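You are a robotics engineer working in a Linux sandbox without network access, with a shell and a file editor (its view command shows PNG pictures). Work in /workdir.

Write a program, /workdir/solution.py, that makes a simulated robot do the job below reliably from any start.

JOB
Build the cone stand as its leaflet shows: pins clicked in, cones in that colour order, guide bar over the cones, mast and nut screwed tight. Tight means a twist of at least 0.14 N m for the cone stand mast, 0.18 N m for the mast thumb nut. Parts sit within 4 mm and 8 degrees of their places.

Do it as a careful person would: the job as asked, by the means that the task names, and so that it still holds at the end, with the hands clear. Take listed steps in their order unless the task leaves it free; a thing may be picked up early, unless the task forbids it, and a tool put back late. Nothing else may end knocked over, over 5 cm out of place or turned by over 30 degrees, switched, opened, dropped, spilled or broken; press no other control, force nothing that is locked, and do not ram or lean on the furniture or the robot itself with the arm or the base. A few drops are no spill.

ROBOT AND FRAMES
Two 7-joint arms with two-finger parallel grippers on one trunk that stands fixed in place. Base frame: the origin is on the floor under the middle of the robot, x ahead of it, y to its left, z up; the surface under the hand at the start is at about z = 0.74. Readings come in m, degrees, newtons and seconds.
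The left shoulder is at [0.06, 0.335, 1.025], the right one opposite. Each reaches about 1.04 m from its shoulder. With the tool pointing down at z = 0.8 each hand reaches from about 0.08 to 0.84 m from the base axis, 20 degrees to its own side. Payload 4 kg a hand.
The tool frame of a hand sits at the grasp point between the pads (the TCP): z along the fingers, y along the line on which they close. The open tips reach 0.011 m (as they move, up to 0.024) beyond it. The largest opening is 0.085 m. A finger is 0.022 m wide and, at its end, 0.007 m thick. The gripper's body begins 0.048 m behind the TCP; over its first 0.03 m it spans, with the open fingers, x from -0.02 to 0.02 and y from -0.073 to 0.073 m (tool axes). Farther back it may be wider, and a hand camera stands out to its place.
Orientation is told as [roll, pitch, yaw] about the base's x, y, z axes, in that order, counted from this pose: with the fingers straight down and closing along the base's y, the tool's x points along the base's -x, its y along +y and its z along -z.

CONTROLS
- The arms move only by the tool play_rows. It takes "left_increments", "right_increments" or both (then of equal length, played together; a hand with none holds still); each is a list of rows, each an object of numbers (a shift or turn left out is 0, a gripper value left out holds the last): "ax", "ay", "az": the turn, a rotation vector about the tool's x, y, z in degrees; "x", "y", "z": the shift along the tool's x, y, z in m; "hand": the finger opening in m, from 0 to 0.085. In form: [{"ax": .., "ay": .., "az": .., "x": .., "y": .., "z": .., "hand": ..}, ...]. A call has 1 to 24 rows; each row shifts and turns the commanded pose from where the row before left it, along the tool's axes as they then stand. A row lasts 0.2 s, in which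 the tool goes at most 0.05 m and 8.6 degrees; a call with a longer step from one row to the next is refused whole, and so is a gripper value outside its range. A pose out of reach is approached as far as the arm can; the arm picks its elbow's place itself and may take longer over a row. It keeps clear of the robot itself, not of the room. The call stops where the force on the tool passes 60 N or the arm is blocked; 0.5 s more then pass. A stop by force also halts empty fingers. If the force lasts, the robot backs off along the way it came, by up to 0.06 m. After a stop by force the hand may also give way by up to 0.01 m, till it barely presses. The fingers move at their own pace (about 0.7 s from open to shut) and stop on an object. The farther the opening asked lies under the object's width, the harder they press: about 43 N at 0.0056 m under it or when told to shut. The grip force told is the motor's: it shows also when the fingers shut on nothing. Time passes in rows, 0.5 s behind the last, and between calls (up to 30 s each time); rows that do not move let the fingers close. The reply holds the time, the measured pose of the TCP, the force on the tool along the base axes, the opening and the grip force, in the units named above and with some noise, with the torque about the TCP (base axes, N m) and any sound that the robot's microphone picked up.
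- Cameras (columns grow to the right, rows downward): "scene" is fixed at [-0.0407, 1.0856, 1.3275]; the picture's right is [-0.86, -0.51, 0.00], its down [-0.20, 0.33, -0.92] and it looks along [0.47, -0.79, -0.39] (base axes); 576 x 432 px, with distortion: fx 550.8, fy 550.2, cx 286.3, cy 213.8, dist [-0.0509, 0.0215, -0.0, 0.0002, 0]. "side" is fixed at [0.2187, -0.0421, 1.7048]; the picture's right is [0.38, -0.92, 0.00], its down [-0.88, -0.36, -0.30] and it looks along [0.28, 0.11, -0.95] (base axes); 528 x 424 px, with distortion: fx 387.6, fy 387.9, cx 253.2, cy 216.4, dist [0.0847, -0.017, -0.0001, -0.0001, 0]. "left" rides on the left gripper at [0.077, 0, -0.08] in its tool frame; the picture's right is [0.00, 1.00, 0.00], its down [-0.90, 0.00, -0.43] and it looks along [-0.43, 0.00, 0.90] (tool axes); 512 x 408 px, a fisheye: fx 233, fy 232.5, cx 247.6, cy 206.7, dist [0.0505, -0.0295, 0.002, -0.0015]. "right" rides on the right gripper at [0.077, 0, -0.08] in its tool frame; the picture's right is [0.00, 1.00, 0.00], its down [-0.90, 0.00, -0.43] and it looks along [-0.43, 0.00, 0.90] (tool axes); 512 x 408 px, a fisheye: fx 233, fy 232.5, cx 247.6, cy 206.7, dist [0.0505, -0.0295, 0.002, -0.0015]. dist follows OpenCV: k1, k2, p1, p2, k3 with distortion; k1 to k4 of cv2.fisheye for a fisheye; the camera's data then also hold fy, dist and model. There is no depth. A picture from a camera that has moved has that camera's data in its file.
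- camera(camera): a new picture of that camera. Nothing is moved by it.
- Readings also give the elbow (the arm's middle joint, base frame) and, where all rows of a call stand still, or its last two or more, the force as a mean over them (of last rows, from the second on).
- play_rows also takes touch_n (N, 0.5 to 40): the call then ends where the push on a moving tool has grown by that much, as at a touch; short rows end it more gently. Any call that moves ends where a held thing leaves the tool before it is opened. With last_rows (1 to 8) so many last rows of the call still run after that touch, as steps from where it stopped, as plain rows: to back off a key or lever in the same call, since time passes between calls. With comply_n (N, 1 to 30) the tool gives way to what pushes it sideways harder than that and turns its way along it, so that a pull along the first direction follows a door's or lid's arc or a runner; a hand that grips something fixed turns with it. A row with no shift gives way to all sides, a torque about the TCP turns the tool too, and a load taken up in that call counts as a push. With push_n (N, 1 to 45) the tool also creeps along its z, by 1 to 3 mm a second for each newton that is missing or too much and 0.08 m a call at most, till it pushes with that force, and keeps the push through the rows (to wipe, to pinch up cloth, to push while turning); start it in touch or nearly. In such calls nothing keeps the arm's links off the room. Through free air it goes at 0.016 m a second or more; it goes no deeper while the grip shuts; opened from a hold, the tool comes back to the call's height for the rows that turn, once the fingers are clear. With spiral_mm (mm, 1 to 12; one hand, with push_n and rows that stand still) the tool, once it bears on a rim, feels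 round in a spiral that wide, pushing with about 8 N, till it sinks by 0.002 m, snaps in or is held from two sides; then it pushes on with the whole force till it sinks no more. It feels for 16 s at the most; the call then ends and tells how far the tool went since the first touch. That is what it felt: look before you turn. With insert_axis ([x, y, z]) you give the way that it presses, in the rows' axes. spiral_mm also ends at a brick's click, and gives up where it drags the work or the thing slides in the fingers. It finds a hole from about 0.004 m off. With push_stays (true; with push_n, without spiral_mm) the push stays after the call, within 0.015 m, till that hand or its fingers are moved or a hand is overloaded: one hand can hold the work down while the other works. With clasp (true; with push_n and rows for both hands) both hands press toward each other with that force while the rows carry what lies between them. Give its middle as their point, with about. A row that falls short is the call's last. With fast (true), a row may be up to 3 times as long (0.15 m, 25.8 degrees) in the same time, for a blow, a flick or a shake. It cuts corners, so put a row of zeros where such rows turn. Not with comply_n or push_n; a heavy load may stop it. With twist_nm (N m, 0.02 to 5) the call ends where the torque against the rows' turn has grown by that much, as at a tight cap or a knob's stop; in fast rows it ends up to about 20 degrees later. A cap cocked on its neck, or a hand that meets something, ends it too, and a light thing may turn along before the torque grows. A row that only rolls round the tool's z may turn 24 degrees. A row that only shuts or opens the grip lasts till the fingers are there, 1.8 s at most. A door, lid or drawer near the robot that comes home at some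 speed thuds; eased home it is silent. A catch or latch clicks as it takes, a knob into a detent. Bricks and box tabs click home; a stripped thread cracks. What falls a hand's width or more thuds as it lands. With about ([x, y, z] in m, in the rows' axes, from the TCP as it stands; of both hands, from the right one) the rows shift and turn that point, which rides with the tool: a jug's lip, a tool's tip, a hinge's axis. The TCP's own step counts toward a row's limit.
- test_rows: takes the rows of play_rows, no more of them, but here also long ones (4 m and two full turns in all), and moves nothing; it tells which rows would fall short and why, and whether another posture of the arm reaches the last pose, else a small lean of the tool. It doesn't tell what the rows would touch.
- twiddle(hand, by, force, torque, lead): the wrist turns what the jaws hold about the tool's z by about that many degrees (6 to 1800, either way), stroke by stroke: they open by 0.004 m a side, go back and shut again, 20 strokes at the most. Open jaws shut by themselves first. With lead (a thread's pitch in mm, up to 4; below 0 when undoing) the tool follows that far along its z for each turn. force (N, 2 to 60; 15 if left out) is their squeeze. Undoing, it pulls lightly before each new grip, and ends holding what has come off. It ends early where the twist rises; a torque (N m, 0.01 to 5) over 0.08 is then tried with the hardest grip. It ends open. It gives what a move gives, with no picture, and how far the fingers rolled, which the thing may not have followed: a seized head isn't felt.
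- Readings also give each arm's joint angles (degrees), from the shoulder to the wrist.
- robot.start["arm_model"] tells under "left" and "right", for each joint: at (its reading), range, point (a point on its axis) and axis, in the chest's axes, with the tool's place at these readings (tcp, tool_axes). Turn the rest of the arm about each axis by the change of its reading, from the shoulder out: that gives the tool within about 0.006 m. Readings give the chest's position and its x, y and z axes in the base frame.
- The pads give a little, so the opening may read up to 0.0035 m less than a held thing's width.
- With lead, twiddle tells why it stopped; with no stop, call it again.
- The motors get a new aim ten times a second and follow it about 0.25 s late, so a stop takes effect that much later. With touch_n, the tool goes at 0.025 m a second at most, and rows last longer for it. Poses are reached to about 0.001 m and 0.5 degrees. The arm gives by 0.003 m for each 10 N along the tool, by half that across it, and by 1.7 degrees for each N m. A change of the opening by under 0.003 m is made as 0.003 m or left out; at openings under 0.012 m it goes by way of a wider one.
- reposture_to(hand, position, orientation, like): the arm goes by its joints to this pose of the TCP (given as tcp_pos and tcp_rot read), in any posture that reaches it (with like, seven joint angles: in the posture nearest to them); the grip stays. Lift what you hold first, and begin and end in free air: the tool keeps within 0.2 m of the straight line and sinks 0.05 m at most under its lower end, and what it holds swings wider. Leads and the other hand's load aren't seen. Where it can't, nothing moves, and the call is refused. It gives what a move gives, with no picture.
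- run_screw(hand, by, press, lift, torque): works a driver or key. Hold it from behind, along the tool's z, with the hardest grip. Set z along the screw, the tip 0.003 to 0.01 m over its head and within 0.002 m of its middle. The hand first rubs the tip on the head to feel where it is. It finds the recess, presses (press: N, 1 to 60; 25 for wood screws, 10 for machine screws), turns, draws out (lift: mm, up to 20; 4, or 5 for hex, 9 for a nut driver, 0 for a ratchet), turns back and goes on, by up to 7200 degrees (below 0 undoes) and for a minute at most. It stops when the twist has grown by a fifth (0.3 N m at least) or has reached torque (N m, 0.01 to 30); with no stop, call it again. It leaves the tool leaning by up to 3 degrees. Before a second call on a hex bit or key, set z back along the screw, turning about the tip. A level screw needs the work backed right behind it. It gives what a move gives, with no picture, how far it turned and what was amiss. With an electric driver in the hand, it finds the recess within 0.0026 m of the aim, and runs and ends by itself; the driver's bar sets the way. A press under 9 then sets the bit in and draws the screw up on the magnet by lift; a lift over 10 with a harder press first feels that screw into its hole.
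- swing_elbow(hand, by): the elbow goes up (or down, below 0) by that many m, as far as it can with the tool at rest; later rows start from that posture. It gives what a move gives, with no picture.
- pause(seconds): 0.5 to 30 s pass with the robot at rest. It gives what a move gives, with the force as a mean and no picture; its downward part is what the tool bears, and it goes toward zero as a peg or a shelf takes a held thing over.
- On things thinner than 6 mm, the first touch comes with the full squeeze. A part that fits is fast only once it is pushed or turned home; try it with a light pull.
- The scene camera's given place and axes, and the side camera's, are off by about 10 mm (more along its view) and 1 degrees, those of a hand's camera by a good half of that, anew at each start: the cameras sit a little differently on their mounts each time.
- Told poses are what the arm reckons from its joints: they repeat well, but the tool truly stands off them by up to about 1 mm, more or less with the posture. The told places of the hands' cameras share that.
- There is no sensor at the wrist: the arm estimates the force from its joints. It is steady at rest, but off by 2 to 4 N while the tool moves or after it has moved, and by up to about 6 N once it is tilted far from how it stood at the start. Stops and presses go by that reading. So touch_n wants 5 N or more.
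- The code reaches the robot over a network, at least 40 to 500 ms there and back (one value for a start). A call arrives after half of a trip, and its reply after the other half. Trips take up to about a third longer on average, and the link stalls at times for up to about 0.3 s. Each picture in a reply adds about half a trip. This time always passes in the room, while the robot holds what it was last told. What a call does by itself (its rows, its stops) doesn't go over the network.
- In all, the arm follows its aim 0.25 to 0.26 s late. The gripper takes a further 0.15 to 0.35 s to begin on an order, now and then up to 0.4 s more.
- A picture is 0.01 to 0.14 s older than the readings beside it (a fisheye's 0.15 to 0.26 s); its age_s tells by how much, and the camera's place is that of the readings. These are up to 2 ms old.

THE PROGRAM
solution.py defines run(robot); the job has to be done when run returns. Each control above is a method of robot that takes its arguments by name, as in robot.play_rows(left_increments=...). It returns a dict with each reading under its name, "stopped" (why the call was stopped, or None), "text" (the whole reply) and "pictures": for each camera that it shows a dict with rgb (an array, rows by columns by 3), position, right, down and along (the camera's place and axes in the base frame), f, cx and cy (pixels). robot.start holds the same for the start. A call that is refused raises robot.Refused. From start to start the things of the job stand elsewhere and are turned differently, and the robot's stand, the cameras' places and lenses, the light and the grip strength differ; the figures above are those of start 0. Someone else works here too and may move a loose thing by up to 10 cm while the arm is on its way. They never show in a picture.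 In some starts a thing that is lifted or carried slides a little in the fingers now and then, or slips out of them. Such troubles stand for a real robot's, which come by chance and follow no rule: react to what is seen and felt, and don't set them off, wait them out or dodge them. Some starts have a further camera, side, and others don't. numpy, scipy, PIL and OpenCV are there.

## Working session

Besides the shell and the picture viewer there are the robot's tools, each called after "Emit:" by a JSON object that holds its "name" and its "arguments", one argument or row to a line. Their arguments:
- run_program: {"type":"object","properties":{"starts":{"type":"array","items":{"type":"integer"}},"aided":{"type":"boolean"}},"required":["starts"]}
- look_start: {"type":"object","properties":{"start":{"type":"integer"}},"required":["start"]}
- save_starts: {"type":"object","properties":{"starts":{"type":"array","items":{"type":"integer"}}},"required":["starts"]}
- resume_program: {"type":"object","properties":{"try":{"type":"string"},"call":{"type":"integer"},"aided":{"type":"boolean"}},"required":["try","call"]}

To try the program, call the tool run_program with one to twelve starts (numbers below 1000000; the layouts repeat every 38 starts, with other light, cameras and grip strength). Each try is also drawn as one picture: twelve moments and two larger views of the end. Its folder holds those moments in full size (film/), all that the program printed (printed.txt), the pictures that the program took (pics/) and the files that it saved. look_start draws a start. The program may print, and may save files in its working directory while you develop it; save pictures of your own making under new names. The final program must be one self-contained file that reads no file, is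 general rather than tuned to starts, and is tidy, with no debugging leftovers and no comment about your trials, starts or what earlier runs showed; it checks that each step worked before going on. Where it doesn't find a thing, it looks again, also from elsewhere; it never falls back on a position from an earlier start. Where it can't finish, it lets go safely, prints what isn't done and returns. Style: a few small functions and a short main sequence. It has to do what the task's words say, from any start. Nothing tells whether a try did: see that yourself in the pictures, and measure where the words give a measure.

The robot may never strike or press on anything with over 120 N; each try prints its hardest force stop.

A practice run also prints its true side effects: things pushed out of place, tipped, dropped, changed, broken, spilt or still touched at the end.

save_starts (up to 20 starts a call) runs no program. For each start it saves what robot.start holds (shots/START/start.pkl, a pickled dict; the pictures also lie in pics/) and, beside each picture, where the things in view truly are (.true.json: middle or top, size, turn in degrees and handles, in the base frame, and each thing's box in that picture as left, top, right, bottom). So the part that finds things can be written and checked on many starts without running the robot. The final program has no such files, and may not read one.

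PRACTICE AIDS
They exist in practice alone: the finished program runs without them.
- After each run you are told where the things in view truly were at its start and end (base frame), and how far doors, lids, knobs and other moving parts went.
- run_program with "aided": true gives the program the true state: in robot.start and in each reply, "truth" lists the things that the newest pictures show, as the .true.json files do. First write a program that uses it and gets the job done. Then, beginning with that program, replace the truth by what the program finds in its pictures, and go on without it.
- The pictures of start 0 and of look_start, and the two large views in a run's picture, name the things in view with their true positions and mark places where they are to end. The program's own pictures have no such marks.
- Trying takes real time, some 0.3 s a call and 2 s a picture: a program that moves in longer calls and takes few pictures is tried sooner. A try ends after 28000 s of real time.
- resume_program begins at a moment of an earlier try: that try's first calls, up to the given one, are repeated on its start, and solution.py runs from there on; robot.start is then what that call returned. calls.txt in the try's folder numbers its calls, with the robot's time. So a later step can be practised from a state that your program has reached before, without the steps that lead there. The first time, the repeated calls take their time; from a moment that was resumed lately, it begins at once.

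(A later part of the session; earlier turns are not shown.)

View /workdir/tmp/m.png

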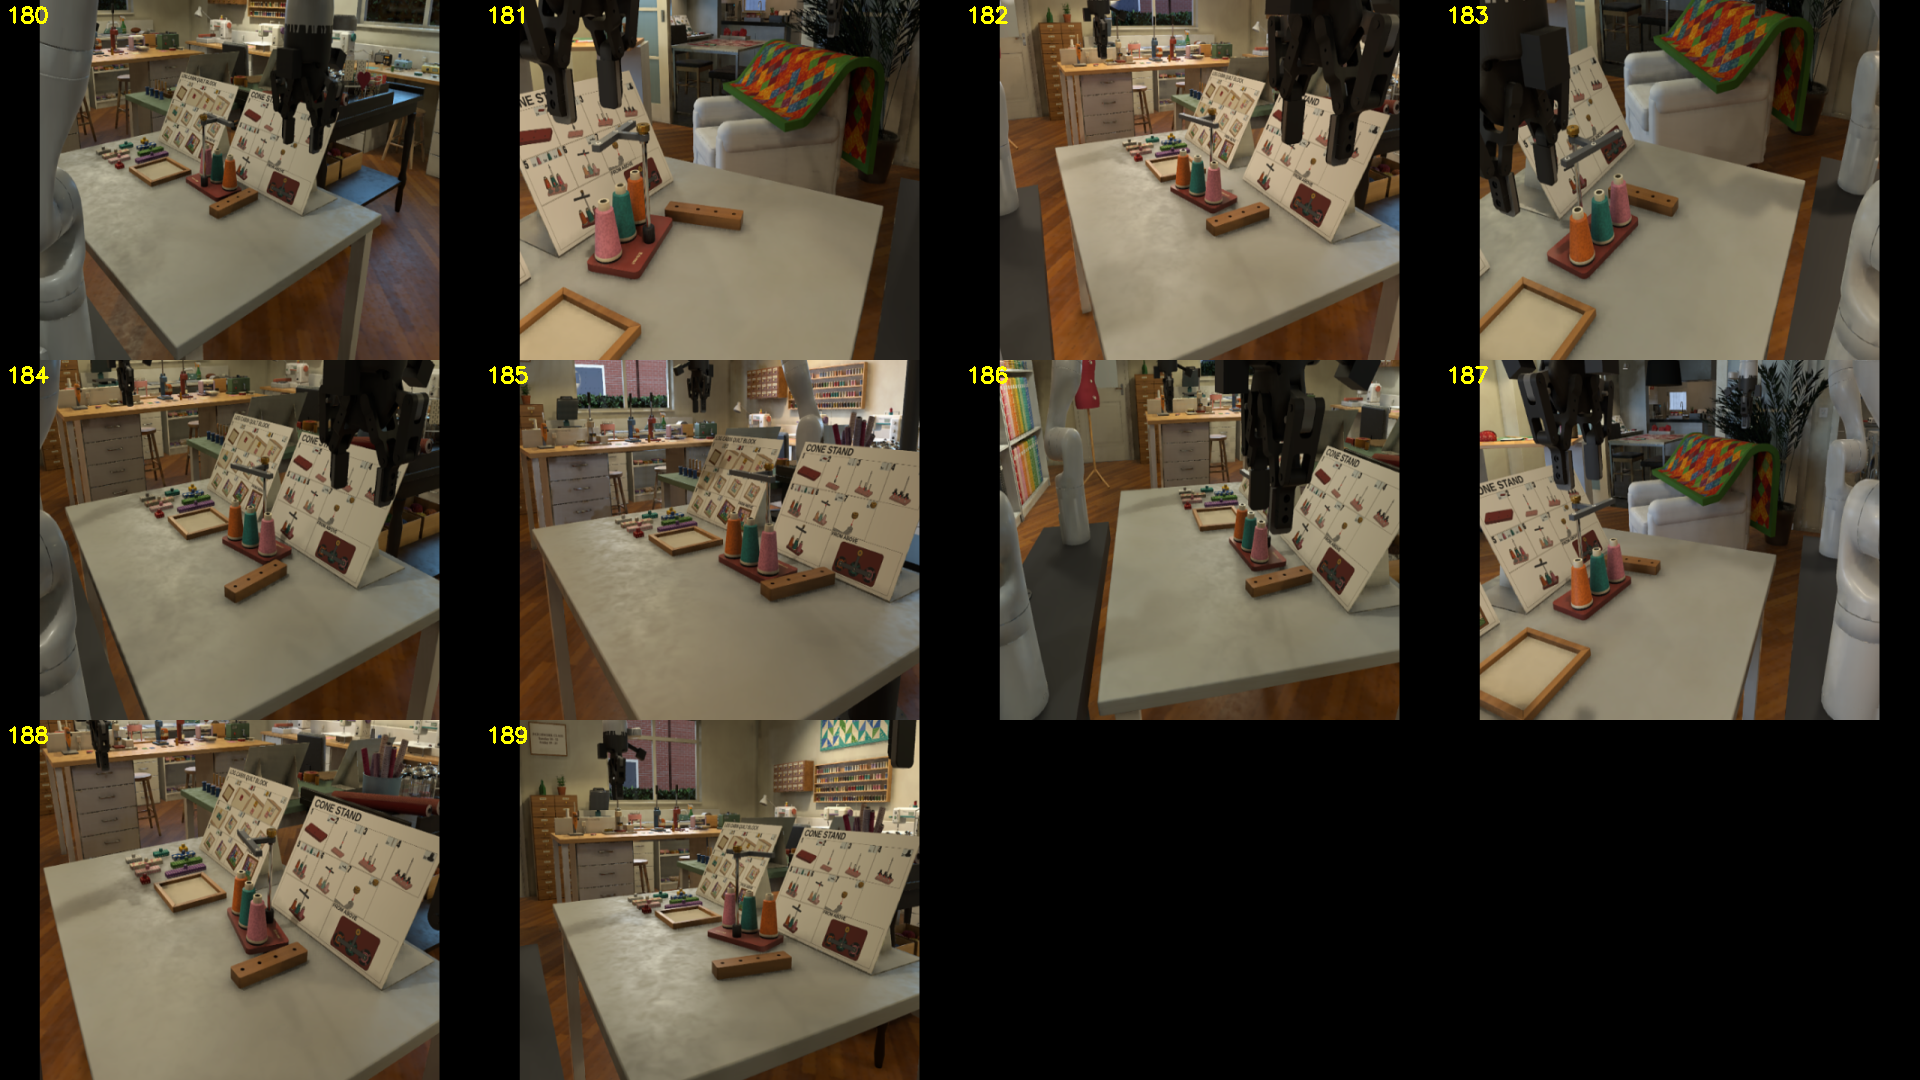

